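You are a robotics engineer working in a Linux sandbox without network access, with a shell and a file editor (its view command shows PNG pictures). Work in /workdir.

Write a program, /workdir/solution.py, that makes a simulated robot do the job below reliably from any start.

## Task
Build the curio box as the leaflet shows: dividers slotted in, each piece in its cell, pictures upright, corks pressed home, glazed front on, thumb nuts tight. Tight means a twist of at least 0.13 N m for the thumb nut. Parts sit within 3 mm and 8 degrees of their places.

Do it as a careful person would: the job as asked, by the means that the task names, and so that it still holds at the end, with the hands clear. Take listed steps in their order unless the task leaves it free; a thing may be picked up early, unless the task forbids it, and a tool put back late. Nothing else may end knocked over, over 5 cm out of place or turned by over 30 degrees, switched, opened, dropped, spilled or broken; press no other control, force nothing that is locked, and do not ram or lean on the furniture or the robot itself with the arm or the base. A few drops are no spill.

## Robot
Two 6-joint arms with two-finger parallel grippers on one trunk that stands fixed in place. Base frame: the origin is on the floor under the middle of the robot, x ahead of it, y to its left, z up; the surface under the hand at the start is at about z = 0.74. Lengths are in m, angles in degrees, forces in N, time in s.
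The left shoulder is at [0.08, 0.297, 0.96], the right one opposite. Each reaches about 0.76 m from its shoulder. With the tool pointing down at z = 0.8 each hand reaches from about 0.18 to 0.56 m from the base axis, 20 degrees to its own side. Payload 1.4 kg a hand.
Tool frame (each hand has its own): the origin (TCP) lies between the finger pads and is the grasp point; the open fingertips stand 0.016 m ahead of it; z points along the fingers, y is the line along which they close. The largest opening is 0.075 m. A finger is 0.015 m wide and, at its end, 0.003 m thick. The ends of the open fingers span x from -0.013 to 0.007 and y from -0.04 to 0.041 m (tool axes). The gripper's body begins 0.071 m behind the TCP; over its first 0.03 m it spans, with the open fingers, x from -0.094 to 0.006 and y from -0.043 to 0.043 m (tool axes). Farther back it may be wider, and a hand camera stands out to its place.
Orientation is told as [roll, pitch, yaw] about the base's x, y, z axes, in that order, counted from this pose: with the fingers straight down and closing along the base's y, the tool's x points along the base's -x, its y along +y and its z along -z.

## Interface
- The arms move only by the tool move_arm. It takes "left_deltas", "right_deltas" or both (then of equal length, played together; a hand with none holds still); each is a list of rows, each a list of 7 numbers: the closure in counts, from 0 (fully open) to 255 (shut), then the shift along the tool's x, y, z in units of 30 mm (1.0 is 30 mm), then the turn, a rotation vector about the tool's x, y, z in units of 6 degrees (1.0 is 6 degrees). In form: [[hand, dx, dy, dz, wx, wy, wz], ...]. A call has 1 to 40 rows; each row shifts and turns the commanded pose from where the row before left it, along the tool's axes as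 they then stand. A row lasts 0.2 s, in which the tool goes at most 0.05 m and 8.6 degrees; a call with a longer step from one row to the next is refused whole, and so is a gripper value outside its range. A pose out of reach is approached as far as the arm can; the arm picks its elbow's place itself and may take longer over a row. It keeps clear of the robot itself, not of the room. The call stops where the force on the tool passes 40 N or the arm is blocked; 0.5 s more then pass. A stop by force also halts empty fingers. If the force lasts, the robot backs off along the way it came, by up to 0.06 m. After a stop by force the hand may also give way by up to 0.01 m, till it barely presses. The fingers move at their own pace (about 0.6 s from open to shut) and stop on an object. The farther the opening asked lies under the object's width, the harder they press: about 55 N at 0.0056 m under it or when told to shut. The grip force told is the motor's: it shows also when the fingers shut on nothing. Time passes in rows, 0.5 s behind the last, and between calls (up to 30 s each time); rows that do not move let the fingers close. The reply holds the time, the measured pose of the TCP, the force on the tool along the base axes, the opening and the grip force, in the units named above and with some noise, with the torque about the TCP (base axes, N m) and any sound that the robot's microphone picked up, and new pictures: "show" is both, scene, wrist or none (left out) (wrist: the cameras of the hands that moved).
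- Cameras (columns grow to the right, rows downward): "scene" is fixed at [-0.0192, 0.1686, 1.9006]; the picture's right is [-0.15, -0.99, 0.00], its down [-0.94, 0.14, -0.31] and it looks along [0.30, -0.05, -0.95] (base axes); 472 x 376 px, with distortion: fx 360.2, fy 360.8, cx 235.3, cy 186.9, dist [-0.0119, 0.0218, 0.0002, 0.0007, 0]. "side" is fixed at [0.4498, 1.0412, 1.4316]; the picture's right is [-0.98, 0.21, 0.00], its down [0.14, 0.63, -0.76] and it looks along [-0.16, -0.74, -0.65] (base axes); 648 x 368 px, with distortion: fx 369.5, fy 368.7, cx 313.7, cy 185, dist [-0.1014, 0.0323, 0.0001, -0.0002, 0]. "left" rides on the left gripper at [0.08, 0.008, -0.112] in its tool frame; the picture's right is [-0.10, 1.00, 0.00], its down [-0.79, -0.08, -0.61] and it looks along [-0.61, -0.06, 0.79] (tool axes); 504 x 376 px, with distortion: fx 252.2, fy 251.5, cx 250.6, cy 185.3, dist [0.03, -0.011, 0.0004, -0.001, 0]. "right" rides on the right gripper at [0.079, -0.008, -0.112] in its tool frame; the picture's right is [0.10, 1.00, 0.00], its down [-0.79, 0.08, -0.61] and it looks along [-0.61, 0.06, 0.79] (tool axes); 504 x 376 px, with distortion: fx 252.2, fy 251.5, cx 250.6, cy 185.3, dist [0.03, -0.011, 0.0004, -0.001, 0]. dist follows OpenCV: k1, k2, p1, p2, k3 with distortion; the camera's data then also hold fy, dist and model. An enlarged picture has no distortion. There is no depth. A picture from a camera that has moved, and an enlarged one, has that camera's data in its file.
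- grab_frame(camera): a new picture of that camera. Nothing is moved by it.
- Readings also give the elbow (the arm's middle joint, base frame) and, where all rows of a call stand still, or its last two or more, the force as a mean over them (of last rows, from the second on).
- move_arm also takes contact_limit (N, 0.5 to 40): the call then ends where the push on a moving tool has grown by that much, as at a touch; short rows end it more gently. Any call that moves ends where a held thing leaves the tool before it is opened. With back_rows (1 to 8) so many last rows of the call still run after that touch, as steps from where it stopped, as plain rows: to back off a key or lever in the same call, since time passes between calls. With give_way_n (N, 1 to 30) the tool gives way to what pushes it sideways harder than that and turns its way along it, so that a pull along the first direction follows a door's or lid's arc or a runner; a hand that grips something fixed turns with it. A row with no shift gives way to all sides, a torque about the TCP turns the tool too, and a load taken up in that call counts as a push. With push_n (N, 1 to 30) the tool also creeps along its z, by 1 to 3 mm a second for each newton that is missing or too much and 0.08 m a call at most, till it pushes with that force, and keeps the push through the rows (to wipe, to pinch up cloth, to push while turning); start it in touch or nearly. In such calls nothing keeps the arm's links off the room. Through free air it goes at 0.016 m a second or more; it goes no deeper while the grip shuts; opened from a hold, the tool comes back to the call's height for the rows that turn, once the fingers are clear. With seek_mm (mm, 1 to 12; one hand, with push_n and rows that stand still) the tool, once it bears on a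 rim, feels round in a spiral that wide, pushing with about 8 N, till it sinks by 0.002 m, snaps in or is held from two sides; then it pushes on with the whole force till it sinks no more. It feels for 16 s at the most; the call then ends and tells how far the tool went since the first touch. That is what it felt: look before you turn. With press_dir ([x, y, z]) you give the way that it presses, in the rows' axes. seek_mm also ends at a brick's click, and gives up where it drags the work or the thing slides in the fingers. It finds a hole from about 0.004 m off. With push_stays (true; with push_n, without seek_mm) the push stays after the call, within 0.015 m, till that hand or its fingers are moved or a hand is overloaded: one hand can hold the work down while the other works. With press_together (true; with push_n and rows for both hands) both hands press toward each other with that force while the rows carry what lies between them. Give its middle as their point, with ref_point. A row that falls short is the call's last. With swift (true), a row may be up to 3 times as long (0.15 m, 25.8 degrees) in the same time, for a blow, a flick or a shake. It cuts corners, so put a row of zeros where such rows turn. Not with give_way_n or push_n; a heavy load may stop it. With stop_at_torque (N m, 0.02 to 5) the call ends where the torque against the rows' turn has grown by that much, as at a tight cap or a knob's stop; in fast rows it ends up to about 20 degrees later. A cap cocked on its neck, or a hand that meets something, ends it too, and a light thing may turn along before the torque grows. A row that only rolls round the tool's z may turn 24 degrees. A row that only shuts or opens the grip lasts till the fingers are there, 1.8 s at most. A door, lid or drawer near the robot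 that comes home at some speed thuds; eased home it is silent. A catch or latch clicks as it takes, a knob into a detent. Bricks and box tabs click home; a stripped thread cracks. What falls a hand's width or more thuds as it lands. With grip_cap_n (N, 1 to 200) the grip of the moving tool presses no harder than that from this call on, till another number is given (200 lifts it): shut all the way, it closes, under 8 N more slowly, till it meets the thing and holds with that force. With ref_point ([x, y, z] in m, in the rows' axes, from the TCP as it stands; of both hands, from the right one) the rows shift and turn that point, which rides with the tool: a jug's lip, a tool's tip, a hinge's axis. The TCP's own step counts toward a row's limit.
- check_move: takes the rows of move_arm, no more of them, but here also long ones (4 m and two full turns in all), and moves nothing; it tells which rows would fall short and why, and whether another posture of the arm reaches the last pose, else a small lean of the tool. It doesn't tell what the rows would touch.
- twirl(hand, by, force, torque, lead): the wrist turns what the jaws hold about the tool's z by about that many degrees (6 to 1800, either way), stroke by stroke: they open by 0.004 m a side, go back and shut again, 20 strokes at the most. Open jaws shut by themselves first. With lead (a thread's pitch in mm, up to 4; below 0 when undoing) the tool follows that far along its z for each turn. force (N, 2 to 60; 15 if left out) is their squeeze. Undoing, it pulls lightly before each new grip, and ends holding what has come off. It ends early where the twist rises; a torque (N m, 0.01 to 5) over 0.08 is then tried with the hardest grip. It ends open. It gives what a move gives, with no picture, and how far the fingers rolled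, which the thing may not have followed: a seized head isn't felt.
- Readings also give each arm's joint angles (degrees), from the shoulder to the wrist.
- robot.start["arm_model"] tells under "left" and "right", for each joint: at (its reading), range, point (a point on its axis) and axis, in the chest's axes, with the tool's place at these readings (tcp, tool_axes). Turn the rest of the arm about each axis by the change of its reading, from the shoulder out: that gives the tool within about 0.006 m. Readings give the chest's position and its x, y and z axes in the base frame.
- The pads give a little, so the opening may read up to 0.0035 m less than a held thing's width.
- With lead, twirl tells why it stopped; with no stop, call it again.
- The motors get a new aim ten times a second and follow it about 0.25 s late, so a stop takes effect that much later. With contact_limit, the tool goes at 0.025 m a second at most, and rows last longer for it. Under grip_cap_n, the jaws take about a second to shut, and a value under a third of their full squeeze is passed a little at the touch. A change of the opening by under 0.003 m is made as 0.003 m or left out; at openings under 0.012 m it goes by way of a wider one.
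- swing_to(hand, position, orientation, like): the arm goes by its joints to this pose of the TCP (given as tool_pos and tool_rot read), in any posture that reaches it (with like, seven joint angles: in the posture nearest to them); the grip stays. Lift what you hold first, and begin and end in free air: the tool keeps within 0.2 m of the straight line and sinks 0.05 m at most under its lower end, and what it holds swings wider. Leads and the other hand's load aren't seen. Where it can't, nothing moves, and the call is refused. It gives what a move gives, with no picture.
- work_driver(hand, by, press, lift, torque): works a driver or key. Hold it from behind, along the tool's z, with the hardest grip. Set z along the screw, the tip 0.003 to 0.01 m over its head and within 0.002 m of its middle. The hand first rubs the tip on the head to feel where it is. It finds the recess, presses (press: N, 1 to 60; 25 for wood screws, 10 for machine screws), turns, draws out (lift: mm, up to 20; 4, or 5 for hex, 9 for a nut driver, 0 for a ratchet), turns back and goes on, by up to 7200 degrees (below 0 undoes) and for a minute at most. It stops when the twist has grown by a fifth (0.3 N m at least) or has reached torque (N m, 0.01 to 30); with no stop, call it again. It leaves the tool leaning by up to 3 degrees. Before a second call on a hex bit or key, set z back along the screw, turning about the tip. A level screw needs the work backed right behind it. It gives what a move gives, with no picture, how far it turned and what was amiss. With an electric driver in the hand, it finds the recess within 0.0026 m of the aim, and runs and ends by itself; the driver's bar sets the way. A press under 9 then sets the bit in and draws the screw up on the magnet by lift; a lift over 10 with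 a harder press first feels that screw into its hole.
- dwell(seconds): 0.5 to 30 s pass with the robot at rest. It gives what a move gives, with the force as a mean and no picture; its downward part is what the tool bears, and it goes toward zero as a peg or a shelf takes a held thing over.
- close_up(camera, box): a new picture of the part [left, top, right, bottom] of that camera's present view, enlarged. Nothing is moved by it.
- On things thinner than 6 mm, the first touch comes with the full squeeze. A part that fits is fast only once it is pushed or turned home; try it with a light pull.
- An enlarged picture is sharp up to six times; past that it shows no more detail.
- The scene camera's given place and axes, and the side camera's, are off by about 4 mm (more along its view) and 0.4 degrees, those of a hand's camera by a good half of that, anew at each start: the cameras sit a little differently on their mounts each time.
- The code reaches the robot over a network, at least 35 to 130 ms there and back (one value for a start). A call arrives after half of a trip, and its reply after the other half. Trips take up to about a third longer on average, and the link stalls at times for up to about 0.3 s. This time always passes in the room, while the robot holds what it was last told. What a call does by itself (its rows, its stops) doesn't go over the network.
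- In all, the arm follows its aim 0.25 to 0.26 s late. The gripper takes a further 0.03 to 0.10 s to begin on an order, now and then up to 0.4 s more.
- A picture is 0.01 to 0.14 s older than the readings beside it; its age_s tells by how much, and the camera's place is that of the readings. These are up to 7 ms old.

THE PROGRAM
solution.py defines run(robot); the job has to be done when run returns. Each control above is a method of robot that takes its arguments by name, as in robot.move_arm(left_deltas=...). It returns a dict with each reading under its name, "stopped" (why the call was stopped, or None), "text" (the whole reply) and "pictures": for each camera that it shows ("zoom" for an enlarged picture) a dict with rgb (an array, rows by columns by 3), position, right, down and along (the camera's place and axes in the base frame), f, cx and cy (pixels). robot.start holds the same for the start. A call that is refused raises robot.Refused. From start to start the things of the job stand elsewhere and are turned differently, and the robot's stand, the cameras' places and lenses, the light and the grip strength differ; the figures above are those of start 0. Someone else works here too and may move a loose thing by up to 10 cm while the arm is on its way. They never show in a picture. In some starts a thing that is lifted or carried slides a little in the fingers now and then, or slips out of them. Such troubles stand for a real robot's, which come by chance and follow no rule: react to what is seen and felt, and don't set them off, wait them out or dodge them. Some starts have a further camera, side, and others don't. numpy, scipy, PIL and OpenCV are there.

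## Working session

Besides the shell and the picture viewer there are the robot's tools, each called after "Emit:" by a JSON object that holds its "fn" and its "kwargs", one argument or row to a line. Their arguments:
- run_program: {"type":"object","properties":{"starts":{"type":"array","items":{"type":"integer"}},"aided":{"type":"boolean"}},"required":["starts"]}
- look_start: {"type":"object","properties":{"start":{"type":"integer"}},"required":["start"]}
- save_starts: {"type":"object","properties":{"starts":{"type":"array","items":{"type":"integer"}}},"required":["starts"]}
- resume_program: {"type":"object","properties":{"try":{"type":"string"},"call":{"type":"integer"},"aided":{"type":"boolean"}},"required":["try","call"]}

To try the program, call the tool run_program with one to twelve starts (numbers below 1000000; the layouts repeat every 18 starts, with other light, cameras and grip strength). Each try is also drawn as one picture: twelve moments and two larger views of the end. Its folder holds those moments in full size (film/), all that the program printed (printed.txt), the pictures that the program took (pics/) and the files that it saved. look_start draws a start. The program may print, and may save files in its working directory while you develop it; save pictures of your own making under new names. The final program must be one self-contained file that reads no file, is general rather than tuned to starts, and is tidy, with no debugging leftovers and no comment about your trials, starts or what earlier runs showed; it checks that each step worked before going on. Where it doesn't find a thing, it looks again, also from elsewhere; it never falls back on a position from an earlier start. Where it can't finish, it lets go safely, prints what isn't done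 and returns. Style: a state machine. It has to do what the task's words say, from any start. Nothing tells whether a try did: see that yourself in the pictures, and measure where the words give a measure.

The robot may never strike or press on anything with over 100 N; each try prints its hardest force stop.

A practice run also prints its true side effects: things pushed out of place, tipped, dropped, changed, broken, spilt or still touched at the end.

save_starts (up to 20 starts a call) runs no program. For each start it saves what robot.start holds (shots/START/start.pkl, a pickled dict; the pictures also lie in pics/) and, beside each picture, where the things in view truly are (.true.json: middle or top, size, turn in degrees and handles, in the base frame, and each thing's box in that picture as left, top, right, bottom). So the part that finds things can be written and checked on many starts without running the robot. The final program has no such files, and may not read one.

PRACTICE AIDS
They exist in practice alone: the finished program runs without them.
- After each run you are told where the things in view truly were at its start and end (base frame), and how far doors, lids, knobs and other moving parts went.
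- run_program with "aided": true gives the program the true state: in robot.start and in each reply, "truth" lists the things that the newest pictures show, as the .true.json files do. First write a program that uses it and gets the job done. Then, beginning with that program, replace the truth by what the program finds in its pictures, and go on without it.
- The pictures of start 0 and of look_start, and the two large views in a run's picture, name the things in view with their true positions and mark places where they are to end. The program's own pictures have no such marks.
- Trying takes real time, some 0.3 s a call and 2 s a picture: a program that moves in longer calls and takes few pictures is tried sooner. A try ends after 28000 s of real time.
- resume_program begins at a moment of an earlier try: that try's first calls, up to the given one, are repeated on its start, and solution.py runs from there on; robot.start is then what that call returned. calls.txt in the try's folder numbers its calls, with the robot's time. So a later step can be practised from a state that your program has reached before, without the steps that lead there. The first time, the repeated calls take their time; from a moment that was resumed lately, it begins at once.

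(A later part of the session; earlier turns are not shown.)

```bash
cd /workdir; cat src/p4*.py
```

```text
# ---------------------------------------------------------------------------------------------
# Calibration and arm motion

NO_LOAD = np.zeros((0, 3))


class Calibration:
    """A Kalman filter for what the readings get wrong, and for the place of the case.

    Per arm it holds the joints' offsets and sag, a drift of the TCP that the joints take up, the tilt of the base and
    the camera's seat. The drift about cancels the offsets in the middle of the arm's range.
    """
    PART = {"left": slice(0, 20), "right": slice(20, 40)}
    MIDDLE = np.array([0, 32, 99, 49, 0, 0]) * DEG

    def __init__(self):
        mean = np.r_[np.zeros(6), np.array([0.03, 0.03, 0.4]) * DEG, np.zeros(11)]
        spread = np.r_[np.array([0.8, 0.6, 0.6, 4, 1.8, 3.5, 0.02, 0.05, 0.2]) * DEG, np.full(3, 4 * MM),
                       np.full(2, 0.7 * DEG), np.full(3, 2.2 * MM), np.full(3, 0.2 * DEG)]
        motion, torques = leverage("left", self.MIDDLE)
        ties = np.eye(20)
        ties[9:12, :9] = -np.c_[motion[:3], motion[:3, 1:4] * torques]
        self.state = np.r_[ties @ mean, ties @ mean, 0, 0, 0]
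        self.covariance = block_diag(*[ties * spread**2 @ ties.T] * 2, np.zeros((3, 3)))
        self.pivots = {side: frame(None, forward(side, self.MIDDLE)[0][:3, 3]) for side in SIDES}
        self.mounts = {}

    def own(self, side, state=None):
        return (self.state if state is None else state)[self.PART[side]]

    def base(self, side, state=None):
        return self.pivots[side] @ frame(rot([*self.own(side, state)[12:14], 0])) @ inv(self.pivots[side])

    def error(self, side, q, state=None):
        """What the joints' true angles differ by from these readings."""
        own, (motion, torques) = self.own(side, state), leverage(side, q)
        error = own[:6] + np.linalg.solve(motion.T @ motion + 1e-4 * np.eye(6), own[9:12] @ motion[:3])
        error[1:4] += own[6:9] * torques
        return error

    def tool(self, side, q, state=None):
        return self.base(side, state) @ forward(side, q + self.error(side, q, state))[0]

    def camera(self, side, q, state=None):
        return self.tool(side, q, state) @ self.mounts[side] @ twist(self.own(side, state)[14:])

    def case(self, state=None):
        return on_table(*(self.state if state is None else state)[40:])

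    def angles(self, side, pose):
        """The joint readings at which the tool truly has this pose, or comes as near to it as it can.

        The elbow's error grows as the inverse of its bend, so each round solves for the bend directly.
        """
        true = inverse(side, inv(self.base(side)) @ pose)
        true[2] = max(true[2], STRAIGHT)
        q = true + FOLDING * max(50 * DEG - true[2], 0)
        for _ in range(4):
            error = self.error(side, q)
            product = error[2] * (q[2] - STRAIGHT)
            bend = max(true[2] - STRAIGHT, 4 * DEG, 2 * np.sqrt(max(product, 0)))
            q = true - error
            q += FOLDING * (STRAIGHT + (bend + np.sqrt(abs(bend**2 - 4 * product))) / 2 - q[2])
        return q

    def expect_case(self, pose):
        """Starts anew from the scene camera's word on where the case is."""
        self.state[40:] = *pose[:2, 3], yaw_of(pose)
        self.covariance = block_diag(self.covariance[:40, :40], np.diag([6 * MM, 6 * MM, 0.5 * DEG]) ** 2)

    def update(self, side, q, fit, body, noise):
        """Takes in the fit of a body whose pose `body(state)` gives. Tells whether it was credible enough for that."""
        camera, axes, expected = self.camera(side, q), fit.axes, inv(body(self.state))

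        def apparent(state):
            return untwist(inv(axes) @ camera @ inv(self.camera(side, q, state)) @ body(state) @ expected @ axes)

        seen = untwist(inv(axes) @ fit.pose @ expected @ axes)
        noise = np.linalg.inv(fit.information * 0.3 + 1e-3 * np.eye(6)) + np.diag(noise) ** 2
        used = np.r_[np.arange(40)[self.PART[side]], 40:43]
        state, H = self.state.copy(), np.zeros((6, 43))
        for _ in range(2):
            here = apparent(state)
            H[:, used] = np.array([apparent(state + 1e-5 * step) - here for step in np.eye(43)[used]]).T / 1e-5
            spread = H @ self.covariance @ H.T + noise
            gain = self.covariance @ H.T @ np.linalg.inv(spread)
            miss = seen - here + H @ (state - self.state)
            state = self.state + gain @ miss
        note("    surprise", np.sqrt(miss @ np.linalg.solve(spread, miss) / 6))  #D
        if miss @ np.linalg.solve(spread, miss) > 6 * 4**2:
            return False
        self.state, self.covariance = state, self.covariance - gain @ spread @ gain.T
        return True


class Arm:
    """One arm, moved and read in true poses. `load` holds points of what it carries, in the tool frame."""
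    PLAY = np.array([0.8, 0.6, 0.6, 0.5, 0.8, 0.8]) * DEG
    KEEP_OFF = np.array([2, 2, 5, 1.5, 2, 2]) * DEG
    STIFFNESS = np.array([80.0, 80, 80, 40, 10, 10])

    def __init__(self, robot, side, calibration):
        self.robot, self.side, self.calibration = robot, side, calibration
        self.closure, self.load, self.heard, self.in_step = 0.0, NO_LOAD, 0, True
        self.take(robot.start)
        self.command = self.reading
        calibration.mounts[side] = inv(self.reading) @ Picture(robot.start["pictures"][side]).pose

    def take(self, reply):
        roll, pitch, yaw = np.array(reply[self.side + "_tool_rot"]) * DEG
        self.reading = frame(rot_z(yaw) @ rot_y(pitch) @ rot_x(roll) @ DOWN, reply[self.side + "_tool_pos"])
        self.q = inverse(self.side, self.reading)
        self.width = reply[self.side + "_width"]
        self.force = np.array(reply[self.side + "_ft_force"])
        self.torque = np.array(reply[self.side + "_wrist_torque"])
        self.reply = reply

    @property
    def pose(self):
        return self.calibration.tool(self.side, self.q)

    @property
    def camera(self):
        return self.calibration.camera(self.side, self.q)

    @property
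    def aim(self):
        """The true pose that the command stands for."""
        return self.calibration.tool(self.side, inverse(self.side, self.command))

    def angles(self, pose):
        return self.calibration.angles(self.side, pose)

    def true(self, q):
        return q + self.calibration.error(self.side, q)

    def slack(self, q):
        """How far the nearest joint is from its limit, as read or in truth. The elbow counts less, as it nears its end fast."""
        both = np.array([q, self.true(q)])
        room = np.minimum(both.min(0) - JOINT_LOW, JOINT_HIGH - both.max(0))
        room[2] = (min(room[2], q[2] - np.ptp(both[:, 2]) - JOINT_LOW[2]) - 6 * DEG) * 0.5
        return room.min()

    def paced(self, start, goal):
        """The poses, one a row, on the way between two joint readings. A nearly straight elbow moves slowly,
        and so does the arm where the readings' error changes fast."""
        shares = np.linspace(0, 1, 2 + int(np.abs(goal - start).max() / (4 * DEG)))
        path = start + (goal - start) * shares[:, None]
        ways = np.array([untwist(inv(a) @ b) for a, b in itertools.pairwise(forward(self.side, q)[0] for q in path)])
        elbow = np.abs(np.diff(path[:, 2])) / (np.interp(path[1:, 2] / DEG, (45, 85), (2.5, 6)) * DEG)
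        drift = np.abs(np.diff([self.true(q) - q for q in path], axis=0)).max(1) / DEG
        rows = np.r_[0, np.cumsum(np.max([norm(ways[:, :3]) / 0.045, norm(ways[:, 3:]) / (7.8 * DEG), elbow, drift], axis=0) + 1e-6)]
        return [forward(self.side, start + (goal - start) * share)[0]
                for share in np.interp(np.linspace(0, rows[-1], int(rows[-1]) + 2)[1:], rows, shares)]

    def swing(self, *waypoints, pause=0, **options):
        """Goes by the joints through these joint readings, each kept inside the limits."""
        steps = []
        for q in waypoints:
            for pose in self.paced(inverse(self.side, self.command), np.clip(q, JOINT_LOW + self.KEEP_OFF, JOINT_HIGH - self.KEEP_OFF)):
                steps.append(untwist(inv(self.command) @ pose))
                self.command = pose
        rows = [[float(v) for v in (self.closure, *step[:3] / 0.03, *step[3:] / (6 * DEG))]
                for step in steps + [np.zeros(6)] * pause]
        for first in range(0, len(rows), 40):
            self.take(self.robot.move_arm(**{self.side + "_deltas": rows[first:first + 40]}, **options))
            self.heard += self.reply["text"].count("heard: snap")
            if self.reply["stopped"] or "out of reach" in self.reply["text"]:
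                self.command, self.in_step = self.reading, False
                raise Trouble(f"the {self.side} arm stopped: {self.reply['stopped'] or 'it fell short'}")

    def send(self, poses, **options):
        self.swing(*map(self.angles, poses), **options)

    def get_in_step(self):
        """After a stop or hard work the robot's commanded pose is only roughly known; an absolute move sets it anew."""
        roll, pitch, yaw = Rotation.from_matrix(self.command[:3, :3] @ DOWN).as_euler("xyz", degrees=True)
        self.in_step = False
        with contextlib.suppress(self.robot.Refused):
            self.take(self.robot.swing_to(hand=self.side, position=self.command[:3, 3].tolist(), orientation=[roll, pitch, yaw],
                                          like=list(self.reply[self.side + "_joint angles"])))
            self.in_step = True
        note("  in step", self.in_step, inv(self.command) @ self.reading)  #D

    def line(self, *targets, step=40 * MM, turn=7 * DEG, **options):
        """Goes straight through these true poses."""
        poses, last = [], self.aim
        for target in targets:
            way = untwist(inv(last) @ target)
            count = int(max(norm(way[:3]) / step, norm(way[3:]) / turn)) + 1
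            poses += [blend(last, target, (k + 1) / count) for k in range(count)]
            last = target
        self.send(poses, **options)

    def nudge(self, target, gain=1.0, **options):
        """Moves the command by what the tool lacks of this true pose."""
        way = untwist(inv(self.pose) @ target) * gain
        count = int(max(norm(way[:3]) / 0.01, norm(way[3:]) / (4 * DEG))) + 1
        lead = inverse(self.side, self.command) - self.q
        self.swing(*(self.angles(self.pose @ twist(way * (k + 1) / count)) + lead for k in range(count)), **options)

    def settle(self, target, across=0.8 * MM, height=1.5 * MM, tries=5):
        for _ in range(tries):
            if gap_xy(self.pose, target) < across and abs(self.pose[2, 3] - target[2, 3]) < height:
                break
            self.nudge(target, 0.8)

    def come_down(self, target, bias):
        """Backs off and comes down to the pose, with the joints' play taken up the same way each time."""
        high, middle, low = (self.angles(raised(target, height)) + bias for height in (0.01, 0.004, 0))
        way = np.sign(low - high)
        way[[0, 4, 5]] = 1
        back = high - way * self.PLAY
        self.swing(self.angles(raised(self.aim, 0.008)), back, back, high, high, middle, low)

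    def sink(self, depth, rows=3):
        self.send([raised(self.aim, -depth * (k + 1) / rows) for k in range(rows)])

    def wiggle(self, radius, turns=2):
        """Circles about the command, wider where the arm is softer."""
        ring = [[radius * np.cos(a), (radius + 1.5 * MM) * np.sin(a), 0] for a in np.arange(6 * turns) * np.pi / 3]
        self.send([shifted(self.aim, rot_z(self.q[0]) @ offset) for offset in ring] + [self.aim])

    def leaning(self, q, point, force):
        """The joint command that makes a point of the tool, held up at these joint readings, bear with this force."""
        lever = forward(self.side, self.true(q))[0][:3, :3] @ point
        return q + np.r_[force, np.cross(lever, force)] @ leverage(self.side, self.true(q))[0] / self.STIFFNESS

    def jaws(self, width, **options):
        self.closure = float(np.clip(255 * (1 - width / 0.075), 0, 255))
        self.swing(pause=1, **options)

    def hand(self, tool=None, margin=1.5):
        """The hand as a body that hides things."""
        return self.pose if tool is None else tool, finger_models(round(self.width / MM), UNKNOWN, margin) + [PALM]

    def picture(self):
        picture = Picture(self.robot.grab_frame(camera=self.side)["pictures"][self.side])
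        picture.pose = self.camera
        return picture


def enlarged(robot, camera, whole, low, high):
    """A part of a camera's view, with its pose carried over from the whole picture."""
    picture = Picture(robot.close_up(camera=camera, box=[int(round(v)) for v in (*low, *high)])["pictures"]["zoom"])
    picture.pose = whole.pose @ inv(whole.told) @ picture.told
    return picture


def close_up(robot, camera, whole, points):
    """An enlarged picture that holds these points."""
    pixels = np.clip(whole.pixels(points), 0, whole.size)
    half = whole.size / 2 * np.clip((np.ptp(pixels, axis=0) / whole.size).max(), 1 / 6, 1)
    middle = np.clip((pixels.min(0) + pixels.max(0)) / 2, half, whole.size - half)
    return enlarged(robot, camera, whole, middle - half, middle + half)
```

```bash
cd /workdir; cat src/pa_fasten.py src/pb_job.py
```

```text
# ---------------------------------------------------------------------------------------------
# Pressing a cork and screwing a nut

def press_cork(bench, arm, target):
    """Presses with the shut fingertips, which `target` sets on the cork. Tells whether the cork has gone home."""
    bias = np.zeros(6)
    arm.line(raised(target, 0.016))
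    for gain in (1.0, 0.7, 0.5):
        arm.come_down(raised(target, 0.005), bias)
        bias += (arm.angles(raised(target, 0.005)) - arm.angles(bench.sight(arm)[1])) * gain

    def bear(forces, pause):
        arm.swing(*(arm.leaning(arm.angles(target) + bias, FINGERTIP, -UP * force) for force in forces), pause=pause)

    def height_under(*forces):
        bear(forces, 2)
        tool = bench.sight(arm)[1]
        note("  press", forces[-1], (apply(inv(target), apply(tool, FINGERTIP)) - FINGERTIP) / MM, (apply(tool, FINGERTIP)[2] - TABLE_Z) / MM, arm.force, bench.score, true_of("cork", tool))  #D
        return (apply(tool, FINGERTIP)[2] - TABLE_Z) / MM

    snaps, before = arm.heard, height_under(0, 3, 6, 8)
    bear((12, 16, 20, 23, 26, 28), 3)
    note("  pressed", arm.force)  #D
    after = height_under(22, 16, 10, 6)
    arm.line(raised(target, 0.01), raised(target, HOVER))
    note("  snaps", arm.heard - snaps)  #D
    return arm.heard > snaps or after < min(before - 0.9, CORK_HOME + 17.5) or after < CORK_HOME + 16.6


class Screwing:
    """Screws a nut down in strokes. Each goes clockwise through `angle` from the tool's pose `start`."""
    PITCH, NEAR, STEP, TIGHT = 0.8, 1.4, 6 * DEG, 0.2

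    def __init__(self, bench, arm, nut, grip):
        cost, start, self.angle = stroke(arm, nut.pose, grip, bench.terrain(nut))
        note("  stroke", cost, self.angle / DEG, inv(start) @ arm.pose)  #D
        if cost == np.inf:
            raise Trouble("there is no room to turn it")
        self.bench, self.arm, self.nut, self.start = bench, arm, nut, inv(nut.pose) @ start
        self.height, self.bias, self.free = NUT_CAUGHT, np.zeros(6), []

    def nut_at(self, lift=0.0):
        return raised(self.bench.case @ self.nut.goal, (self.height + lift - NUT_CAUGHT) * MM)

    def tool_at(self, angle, lift=0.0):
        return self.nut_at(lift) @ at(yaw=-angle) @ self.start

    def arc(self, first, last, lift, bias):
        angles = np.linspace(first, last, int(abs(last - first) / (7.5 * DEG)) + 2)[1:]
        return [self.arm.angles(self.tool_at(angle, lift)) + bias for angle in angles]

    def back(self):
        """Opens the jaws and turns back."""
        self.arm.jaws(NUT_OPENING)
        self.arm.swing(*self.arc(self.angle, 0, 2, self.bias), *self.arc(0, 0, 0, self.bias))

    def measure(self):
        """Measures the nut's height and how far the open jaws are off it. Tells whether the nut is seen on its stud."""
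        bench, arm = self.bench, self.arm
        picture, tool = bench.sight(arm)
        fit = bench.close_fit(arm, picture, tool, self.nut, self.nut_at(), [0.0005, 0.0005, 0.003] + [0.002] * 3, np.eye(3), depths=())
        note("  nut", self.height, (fit.pose[2, 3] - TABLE_Z) / MM, fit.score, inv(self.nut_at()) @ fit.pose, "tool", inv(self.tool_at(0)) @ tool, bench.score)  #D
        seen = fit.score > 0.45 and gap_xy(fit.pose, self.nut_at()) < 2.5 * MM
        if seen:
            self.height = np.clip((self.height + (fit.pose[2, 3] - TABLE_Z) / MM) / 2, NUT_SEATED - 0.5, NUT_CAUGHT + 0.5)
        self.bias += (arm.angles(self.tool_at(0)) - arm.angles(tool)) * 0.5
        lack = inv(tool) @ self.tool_at(0)
        bench.follow_case(arm, tool, 0.3)
        if norm(lack[:3, 3]) > 3 * MM:
            arm.nudge(arm.pose @ lack)
        return seen

    def turn(self):
        """One stroke with the hardest grip, in small steps once the nut is nearly down. Tells whether it is tight."""
        arm, twists = self.arm, []
        arm.jaws(0, grip_cap_n=200)
        if not 14 * MM < arm.width < 22 * MM:
            raise Trouble("the jaws have missed the nut")
        steps = int(self.angle / self.STEP) if self.height < NUT_SEATED + self.NEAR else 2
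        for first, last in itertools.pairwise(np.linspace(0, self.angle, steps + 1)):
            arm.swing(*self.arc(first, last, -2, 0))
            twists.append(arm.torque[2])
            if steps > 2 and len(twists) > 1 and np.mean(twists[-2:]) > np.median(self.free or [0.06]) + self.TIGHT:
                note("  tight", np.array(twists) * 100, self.free)  #D
                return True
        note("  twists", np.array(twists) * 100, arm.force, arm.width / MM)  #D
        self.free += twists * (steps == 2)
        self.height = max(self.height - self.PITCH * self.angle / (2 * np.pi), NUT_SEATED - 0.5)
        return False


# ---------------------------------------------------------------------------------------------
# The job

PARKED = {side: np.array([sign * 80, 5, 94, 72, 0, 0]) * DEG for side, sign in zip(SIDES, (1, -1))}


def calibration_views(arm, case, terrain, count):
    """Joint readings, as different as can be, at which the hand's camera shows the case."""
    views = []
    for yaw, lean, bank, distance, x in itertools.product((0, -35, 35, -70, 70), (20, 0, 40), (0, -20, 20),
                                                          (0.22, 0.19, 0.26), (0, -0.06, 0.06)):
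        axes = pointing(bearing(arm.side, case[:3, 3]) + yaw * DEG, lean * DEG, bank * DEG)
        pose = looking_at(arm, apply(case, [x, 0, 0.02]), axes, distance)
        q = arm.angles(pose)
        if arm.slack(q) > 4 * DEG and terrain.clearance(body_points(arm, q) - UP * 0.03, 12):
            views.append(q)
    chosen = views[:1]
    while len(chosen) < min(count, len(views)):
        chosen.append(max(views, key=lambda q: norm((chosen - q) * [3, 2, 1.5, 1, 1, 0.6]).min()))
    return chosen


def learn_from_view(arm, known):
    """Takes the case and the fingers in the hand's picture into the calibration, which has had `known` such views."""
    calibration, picture, best = arm.calibration, arm.picture(), None
    for roll in (0, -3, 3, -6, 6) if known < 3 else (0,):
        start = picture.pose @ at(yaw=roll * DEG) @ inv(picture.pose) @ calibration.case()
        fit = Fit([picture], start, CASE, [TABLE, arm.hand()], [0.02] * 3 + [0.1] * 3, axes=arm.pose,
                  reach=56 if known < 2 else 30, rounds=(8, 6, 4, 3, 2, 2))
        best = fit if best is None or fit.score > best.score else best
        if best.score > 0.75:
            break
    note("  view", known, best.score, best.count, inv(arm.pose) @ best.pose @ inv(calibration.case()) @ arm.pose)  #D
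    keep("view", picture, best, [TABLE, arm.hand()], best.score < 0.65)  #D
    if best.score < 0.65 or not calibration.update(arm.side, arm.q, best, calibration.case, [0.5 * MM] * 3 + [0.1 * DEG] * 3):
        return False
    picture.pose, ends, roots = arm.camera, finger_models(75, FINGER), finger_models(75)
    fit = Fit([picture], arm.pose, ends[:6] + ends[8:14], [TABLE, (arm.pose, roots[6:8] + roots[14:] + [PALM])],
              [0.004] * 3 + [0.002] * 3, reach=0 if known else 12)
    note("  fingers", fit.score, inv(arm.pose) @ fit.pose)  #D
    if fit.score > 0.6:
        calibration.update(arm.side, arm.q, fit, lambda state: calibration.tool(arm.side, arm.q, state),
                           [0.3 * MM] * 3 + [5 * DEG] * 3)
    return True


class Job:
    """The state machine. Each state does one step, checks it, and returns the next state.

    `part` is the part in work, `route` its way, and `held` its pose in the tool's frame while it is in the jaws.
    """
    TRIES = 10

    def __init__(self, robot):
        self.robot, self.bench, self.calibration = robot, Bench(robot), Calibration()
        self.arms = [Arm(robot, side, self.calibration) for side in SIDES]
        self.part, self.route, self.held, self.origin, self.calibrated = self.bench.parts[0], None, None, None, False

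    def run(self):
        state = self.survey
        state = resumed(self, state)  #D
        while state:
            try:
                entered(self, state)  #D
                state = state()
            except (Trouble, self.robot.Refused) as trouble:
                print(f"{self.part.name}: {trouble}")
                note("TROUBLE", self.part.name, str(trouble))  #D
                state = self.retry(self.recover) if state != self.finish else None
            except Exception:  #D
                state = crashed(self)  #D
        undone = [part.name for part in self.bench.parts if not part.done]
        print("Not done: " + ", ".join(undone) if undone else "The curio box is built.")

    def retry(self, state, count=1):
        """Counts a try at the part in work, and leads on to this state while tries are left."""
        self.part.tries += count
        return state if self.part.tries <= self.TRIES else self.finish

    def other(self, arm):
        return self.arms[arm is self.arms[0]]

    def swing(self, arm, q):
        waypoints = plan_swing(arm, q, self.bench.terrain(), self.other(arm))
        if waypoints is None:
            raise Trouble(f"the {arm.side} arm has no free way")
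        arm.swing(*waypoints, pause=2)

    def go(self, arm, pose):
        self.swing(arm, arm.angles(pose))

    def park(self, *arms):
        for arm in sorted(arms, key=lambda arm: -arm.pose[2, 3]):
            if np.abs(arm.q - PARKED[arm.side]).max() > 8 * DEG:
                self.swing(arm, PARKED[arm.side])
            if not arm.in_step or norm((arm.command - arm.reading)[:3, 3]) > 0.012:
                arm.get_in_step()

    def look_from(self, arm, pose):
        self.park(self.other(arm))
        arm.jaws(0.075)
        self.go(arm, pose)

    def take_hold(self):
        """Comes down on the part and shuts the jaws on it."""
        part, route, arm = self.part, self.route, self.route.arm
        self.origin = part.pose @ route.touch
        arm.settle(raised(self.origin, 0.027), 1.5 * MM, 3 * MM)
        arm.nudge(self.origin, pause=1)
        arm.settle(self.origin, 1.2 * MM)
        note("  at grip", inv(self.origin) @ arm.pose, arm.force)  #D
        arm.jaws(0, grip_cap_n=40 if part.small else 200)
        note("  shut", arm.width / MM, arm.reply[arm.side + "_finger_force"], inv(self.origin) @ arm.pose, arm.force)  #D
        if not self.holds() or arm.width > part.width(route.grip) + 3 * MM:
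            raise Trouble("the jaws haven't shut on it")

    def holds(self):
        return self.route.arm.width > max(self.part.width(self.route.grip) - 5 * MM, MM)

    def let_go(self, pose, opening=16 * MM):
        """Opens the jaws on a part that stands at this pose, and draws the hand up."""
        arm = self.route.arm
        arm.swing(inverse(arm.side, blend(arm.command, arm.reading, 0.7)))
        arm.jaws(max(arm.width + RELEASE + MM, opening))
        self.part.pose, self.held, arm.load = pose, None, NO_LOAD
        arm.line(raised(arm.pose, 0.06))

    def follow_case(self, before):
        """Keeps the route's end in the case, which stood at `before`."""
        if self.bench.in_case(self.bench.case @ inv(before) @ self.route.end):
            self.route = self.route._replace(end=self.bench.case @ inv(before) @ self.route.end)

    # The states

    def survey(self):
        self.park(*self.arms)
        self.bench.survey(self.arms)
        if not self.calibrated:
            return self.calibrate
        return self.search if self.bench.missing() else self.choose

    def calibrate(self):
        bench = self.bench
        self.calibration.expect_case(bench.case)
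        for arm in self.arms:
            self.park(self.other(arm))
            known = 0
            for q in calibration_views(arm, bench.case, bench.terrain(), 12):
                if known < 7:
                    self.swing(arm, q)
                    arm.swing(pause=6 if known < 2 else 0)
                    known += learn_from_view(arm, known)
            if known < 4:
                raise Trouble(f"the {arm.side} camera doesn't show the case")
        note("calibrated", inv(bench.case) @ self.calibration.case(), self.calibration.state[:20] / MM, self.calibration.state[20:40] / MM)  #D
        bench.move_all(self.calibration.case() @ inv(bench.case))
        self.calibrated = True
        return self.search if bench.missing() else self.choose

    def search(self):
        """Looks with the hands' cameras for the parts that the scene camera doesn't show."""
        bench = self.bench
        for points in bench.blind_spots():
            wanted = [part for part in bench.missing() if part.small]
            for arm, pose in viewpoints(self.arms, points, bench.terrain())[:1] if wanted else ():
                self.look_from(arm, pose)
                picture = arm.picture()
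                area = points[:, :2].mean(0) + np.array([[-0.15], [0.15]])
                view = Overview([picture], area, [PLATE, arm.hand(), (bench.leaflet, EASEL)])
                view.keep_to(bench.mat)
                view.hide(bench.covers(), 3)
                note("  search", points.mean(0) / MM, len(points))  #D
                keep("search", picture)  #D
                bench.assign(view, wanted)
        if bench.missing():
            bench.empty.clear()
        return self.choose

    def choose(self):
        """Takes up the next part of the leaflet, and of several like pieces the one that is easiest to get."""
        bench = self.bench
        waiting = [part for part in bench.parts if not part.done]
        if not waiting:
            return self.finish
        part = waiting[0]
        if part.name == "short divider":
            part = max((twin for twin in waiting if twin.name == part.name), key=lambda twin: gap_xy(bench.case @ twin.goal, bench.rack))
        self.part = part
        if part.placed:
            return self.press if part.kind == "cork" else self.screw
        pieces = [twin for twin in waiting if twin.name == part.name and twin.pose is not None]
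        if not pieces or bench.disturbed():
            return self.retry(self.survey)
        stages, routes = bench.stages(part), {}
        for piece in pieces:
            router = Router(self.arms, part, bench.case @ part.goal, bench.terrain(piece))
            route = router.best(piece.pose, stages)
            if route is None and part.small and not any(routes.values()):
                route = plan_drag(self.arms, part, piece.pose, router)
            note("  route", piece.pose[:2, 3] / MM, route and (route.cost, route.deed, route.arm.side, np.arccos(-route.grip[2, 2]) / DEG, route.grip[0, 3] / MM, np.arcsin(route.touch[2, 1]) / DEG, route.end[:2, 3] / MM))  #D
            routes[piece] = route
        stock, handle = [piece for piece in pieces if piece in bench.stock()], None
        if stock and (astray(bench.rack, bench.home) or not all(routes.values())):
            handle = min(bench.stock(), key=lambda piece: piece.pose[0, 3])
            if not any(route for piece, route in routes.items() if piece is not handle):
                shift = plan_shift(self.arms, bench, handle, [piece for piece in stock if piece is not handle] or stock)
                note("  shift", shift and (shift.cost, inv(bench.home) @ shift.end @ inv(handle.pose) @ bench.rack, np.arcsin(shift.touch[2, 1]) / DEG))  #D
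                if shift:
                    self.part, self.route = handle, shift
                    return self.approach
        options = [(route.cost - 20 * bench.in_case(piece.pose) + 50 * (route.deed == "drag" or piece is handle), route, piece)
                   for piece, route in routes.items() if route]
        if not options:
            print(f"{part.name}: it is out of reach")
            return self.retry(self.survey, 3)
        _, self.route, piece = min(options, key=lambda option: option[0])
        part.pose, piece.pose = piece.pose, part.pose
        return self.approach

    def approach(self):
        """Brings the hand over the part and measures it."""
        part, route, arm, expected = self.part, self.route, self.route.arm, self.part.pose
        self.park(self.other(arm))
        arm.jaws(0 if route.deed == "drag" else part.opening(route.touch), grip_cap_n=200)
        self.go(arm, raised(expected @ route.touch, 0.07 if route.deed == "drag" else HOVER))
        found = self.bench.locate(arm, part)
        if found is None:
            self.bench.empty.append(expected)
            part.pose = None if part.small else expected
            return self.retry(self.survey)
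        if found is not part or gap_yaw(part.pose, expected) > 12 * DEG or arm.slack(arm.angles(part.pose @ route.touch)) < DEG:
            return self.retry(self.choose)
        return {"drag": self.drag, "shift": self.shift}.get(route.deed, self.grip)

    def drag(self):
        """Draws a far part nearer, with a light touch on its far edge."""
        part, arm = self.part, self.route.arm
        start, way = part.pose @ self.route.touch, (self.route.end - part.pose)[:3, 3] * [1, 1, 0]
        note("  true", true_at(part.name, part.pose, self.robot))  #D
        arm.line(raised(start, 0.02))
        arm.settle(raised(start, 0.008), MM, 2 * MM)
        note("  at drag", inv(start) @ arm.pose, arm.force)  #D
        press = 3
        arm.swing(*(arm.leaning(arm.angles(start), FINGERTIP, -UP * force) for force in np.linspace(0, press, 5)), pause=2)
        note("  touch", (arm.pose[:3, 3] - start[:3, 3]) / MM, arm.force, true_at(part.name, part.pose, self.robot))  #D
        before = arm.pose
        for share in np.arange(1, 4) / 3:
            arm.swing(*(arm.leaning(arm.angles(shifted(start, way * s)), FINGERTIP, -UP * press) for s in np.linspace(share - 1 / 3, share, 5)[1:]))
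            note("  pulled", (arm.pose[:3, 3] - start[:3, 3]) / MM, arm.force, true_at(part.name, part.pose, self.robot))  #D
            keep("pull", arm.picture())  #D
        part.pose = levelled(shifted(part.pose, arm.pose[:3, 3] - before[:3, 3]))
        arm.line(raised(arm.pose, 0.01), raised(arm.pose, 0.06), step=15 * MM)
        note("  dragged", true_at(part.name, part.pose, self.robot))  #D
        return self.retry(self.choose)

    def shift(self):
        """Slides the rack over the mat, holding it by one of its dividers."""
        bench, part, route, arm = self.bench, self.part, self.route, self.route.arm
        seat, end = inv(bench.rack) @ part.pose, route.end @ route.touch
        end = shifted(end, (route.end - end @ inv(route.grip))[:3, 3] * [1, 1, 0] + 2 * MM * UP)
        self.take_hold()
        note("  rack truth", true_rack(self.robot))  #D
        arm.line(end, step=8 * MM, turn=2 * DEG)
        arm.settle(end, 2 * MM, 4 * MM, 3)
        note("  shifted", inv(end) @ arm.pose, arm.force, arm.width / MM, true_rack(self.robot))  #D
        bench.move_rack(levelled(arm.pose @ inv(route.grip) @ inv(seat)))
        self.let_go(part.pose, 24 * MM)
        if not bench.find_rack(arm.picture(), [arm.hand()]):
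            raise Trouble("the rack isn't where it was put")
        note("  rack truth", true_rack(self.robot))  #D
        return self.retry(self.choose)

    def grip(self):
        """Takes the part, lifts it and measures how it sits in the fingers."""
        bench, part, route, arm = self.bench, self.part, self.route, self.route.arm
        racked = part in bench.stock()
        self.take_hold()
        held = inv(arm.pose) @ part.pose
        if part.kind != "front":
            held = frame(rot(np.cross(held[:3, :3] @ route.grip[:3, 1], [0, 1, 0]))) @ held
        held[1, 3] -= apply(held, part.middle)[1]
        self.held, part.pose, arm.load = held, None, apply(held, part.outline)
        if part.small:
            self.measure_held([0.002, 0.0005, 0.002, 0.01, 0.004, 0.01], (-4, -2, 2, 4))
        arm.line(raised(self.origin, HOVER + 0.012), step=10 * MM)
        if part.small:
            self.measure_held([0.001, 0.0005, 0.001, 0.01, 0.004, 0.01], ())
        if not self.holds():
            raise Trouble("it hasn't come along")
        if racked and not bench.find_rack(arm.picture(), [arm.hand(), (arm.pose @ self.held, part.bulk)]):
            note("  RACK NOT SEEN", true_rack(self.robot))  #D
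        return self.carry()

    def carry(self):
        return self.put_down if self.route.deed == "stage" and self.part.small else self.insert

    def measure_held(self, sigma, depths):
        arm = self.route.arm
        fit = self.bench.close_fit(arm, arm.picture(), arm.pose, self.part, arm.pose @ self.held, sigma, depths=depths)
        note("  held", fit.score, fit.count, inv(arm.pose) @ fit.pose @ inv(self.held), "ideal", inv(arm.pose) @ fit.pose @ self.route.grip)  #D
        if fit.score > 0.45:
            self.held = inv(arm.pose) @ fit.pose

    def put_down(self):
        """Sets the part on the mat, from where it is taken again with another grip or by the other hand."""
        arm = self.route.arm
        target = self.route.end @ inv(self.held)
        self.go(arm, raised(target, HOVER))
        arm.settle(raised(target, 0.012), 2 * MM, 3 * MM)
        arm.settle(raised(target, -0.003), 2 * MM, MM, 4)
        note("  down", inv(target) @ arm.pose, arm.force)  #D
        self.let_go(levelled(arm.pose @ self.held))
        return self.retry(self.choose)

    def insert(self):
        """Brings the part over its place and feeds it in."""
        bench, part, route, arm = self.bench, self.part, self.route, self.route.arm
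        helper = None if part.small else self.other(arm)
        self.go(arm, raised(route.end, max(0.065, part.entry - part.goal[2, 3] + 0.04)) @ inv(self.held))
        tool, before = bench.sight(arm, [(arm.pose @ self.held, part.bulk)])[1], bench.case
        note("  over", inv(tool) @ arm.pose, bench.score)  #D
        if gap_xy(tool, arm.pose) > 5 * MM:
            bench.follow_case(arm, tool)
            self.follow_case(before)
        insertion = Insertion(bench, arm, helper, part, self.held, self.route.end)
        if helper:
            stand = insertion.helper_pose(bench.terrain())
            if stand is None:
                insertion.helper = None
            else:
                helper.jaws(0.075)
                self.go(helper, stand)
        insertion.look(wide=True)
        seated = insertion.slot_in() if part.kind == "divider" else insertion.drop_in()
        self.held = insertion.held
        if not seated:
            raise Trouble("it doesn't go in")
        if part.kind == "nut":
            return self.start_nut
        self.let_go(insertion.goal)
        return self.check if route.deed == "insert" else self.retry(self.choose)

    def check(self):
        """Looks whether the part has stayed in its place, from a second side if it doesn't seem so."""
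        bench, part = self.bench, self.part
        goal = bench.case @ part.goal

        def home(pose):
            return pose is not None and norm(apply(pose, part.points) - apply(goal, part.points)).max() < 3.5 * MM

        pose = bench.in_place(self.route.arm, part)
        note("  true", true_of(part.name, part.pose))  #D
        if not home(pose):
            top = apply(goal, part.points[part.points[:, 2] > part.points[:, 2].max() - MM])
            for arm, stand in viewpoints(self.arms, raised(np.eye(4), 0.003)[:3, 3] + top, bench.terrain())[:1]:
                self.look_from(arm, stand)
                pose = bench.in_place(arm, part)
        if not home(pose):
            part.pose = pose
            raise Trouble("it isn't in its place")
        part.pose, part.placed, part.done = goal, True, part.kind != "cork"
        return self.choose

    def press(self):
        """Presses a cork home."""
        bench, cork = self.bench, self.part
        top, terrain, options = apply(cork.pose, [0, 0, 0.016]), bench.terrain(), []
        for arm, lean, yaw in itertools.product(self.arms, (15, 25, 35), (0, -25, 25)):
            axes = pointing(bearing(arm.side, top) + yaw * DEG, lean * DEG)
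            pose = frame(axes, top - axes @ FINGERTIP)
            options.append((strain(arm, raised(pose, 0.004), 0, terrain) + 0.2 * lean + 0.1 * abs(yaw) + (arm is not self.route.arm), arm, pose))
        cost, arm, pose = min(options, key=lambda option: option[0])
        note("  press with", cost, arm.side, np.arccos(-pose[2, 2]) / DEG, arm.angles(pose) / DEG)  #D
        if cost == np.inf:
            raise Trouble("no hand gets at it")
        self.park(self.other(arm))
        arm.jaws(0, grip_cap_n=200)
        self.go(arm, raised(pose, HOVER))
        if not press_cork(bench, arm, pose):
            raise Trouble("it hasn't gone home")
        cork.goal = at(*cork.goal[:2, 3], CORK_HOME * MM)
        cork.pose, cork.done = bench.case @ cork.goal, True
        return self.choose

    def start_nut(self):
        """Gives a nut its first turn before the jaws let go of it."""
        bench, nut, arm = self.bench, self.part, self.route.arm
        self.held, arm.load, nut.pose, nut.placed = None, NO_LOAD, bench.case @ nut.goal, True
        bench.follow_case(arm, bench.sight(arm)[1])
        screwing = Screwing(bench, arm, nut, self.route.grip)
        screwing.turn()
        screwing.back()
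        return self.tighten(screwing)

    def screw(self):
        """Comes back to a nut that is on its stud."""
        arm = self.route.arm
        screwing = Screwing(self.bench, arm, self.part, self.route.grip)
        start = screwing.tool_at(0)
        self.park(self.other(arm))
        arm.jaws(NUT_OPENING)
        self.go(arm, raised(start, HOVER))
        arm.line(raised(start, 0.012))
        arm.settle(start)
        return self.tighten(screwing)

    def tighten(self, screwing):
        nut, arm, unseen = self.part, screwing.arm, 0
        for _ in range(int(3600 * DEG / screwing.angle)):
            unseen = 0 if screwing.measure() else unseen + 1
            if unseen > 3:
                nut.pose, nut.placed = None, False
                raise Trouble("it isn't seen on its stud")
            if screwing.turn():
                arm.jaws(NUT_OPENING)
                nut.goal = at(*nut.goal[:2, 3], NUT_SEATED * MM)
                nut.pose, nut.done = self.bench.case @ nut.goal, True
                arm.line(raised(arm.pose, 0.06), pause=2)
                arm.get_in_step()
                return self.choose
            screwing.back()
        raise Trouble("it doesn't get tight")

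    def recover(self):
        """Draws the hands up. A part that is still held goes on its way; else the bench is surveyed anew."""
        if self.held is not None and not self.holds():
            self.held, self.route.arm.load = None, NO_LOAD
        for arm in sorted(self.arms, key=lambda arm: -arm.pose[2, 3]):
            with contextlib.suppress(Trouble):
                if arm.pose[2, 3] < TABLE_Z + 0.11:
                    if arm.closure == 255 and arm.width > MM and not len(arm.load):
                        arm.jaws(arm.width + 0.012)
                    arm.line(raised(arm.pose, 0.05))
                self.park(arm)
        if self.held is None:
            return self.survey
        self.park(*self.arms)
        before = self.bench.case
        self.bench.find_case(self.bench.scene(), [PLATE] + [arm_body(arm) for arm in self.arms])
        self.follow_case(before)
        return self.carry()

    def finish(self):
        """Puts back what is still held, and takes the hands clear."""
        if self.held is not None:
            self.go(self.route.arm, raised(self.origin, HOVER))
            self.route.arm.settle(raised(self.origin, 0.015))
            self.route.arm.settle(self.origin, 1.5 * MM, tries=3)
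            self.let_go(self.route.arm.pose @ self.held)
        self.park(*self.arms)


def run(robot):
    robot = Logged(robot)  #D
    Job(robot).run()
```

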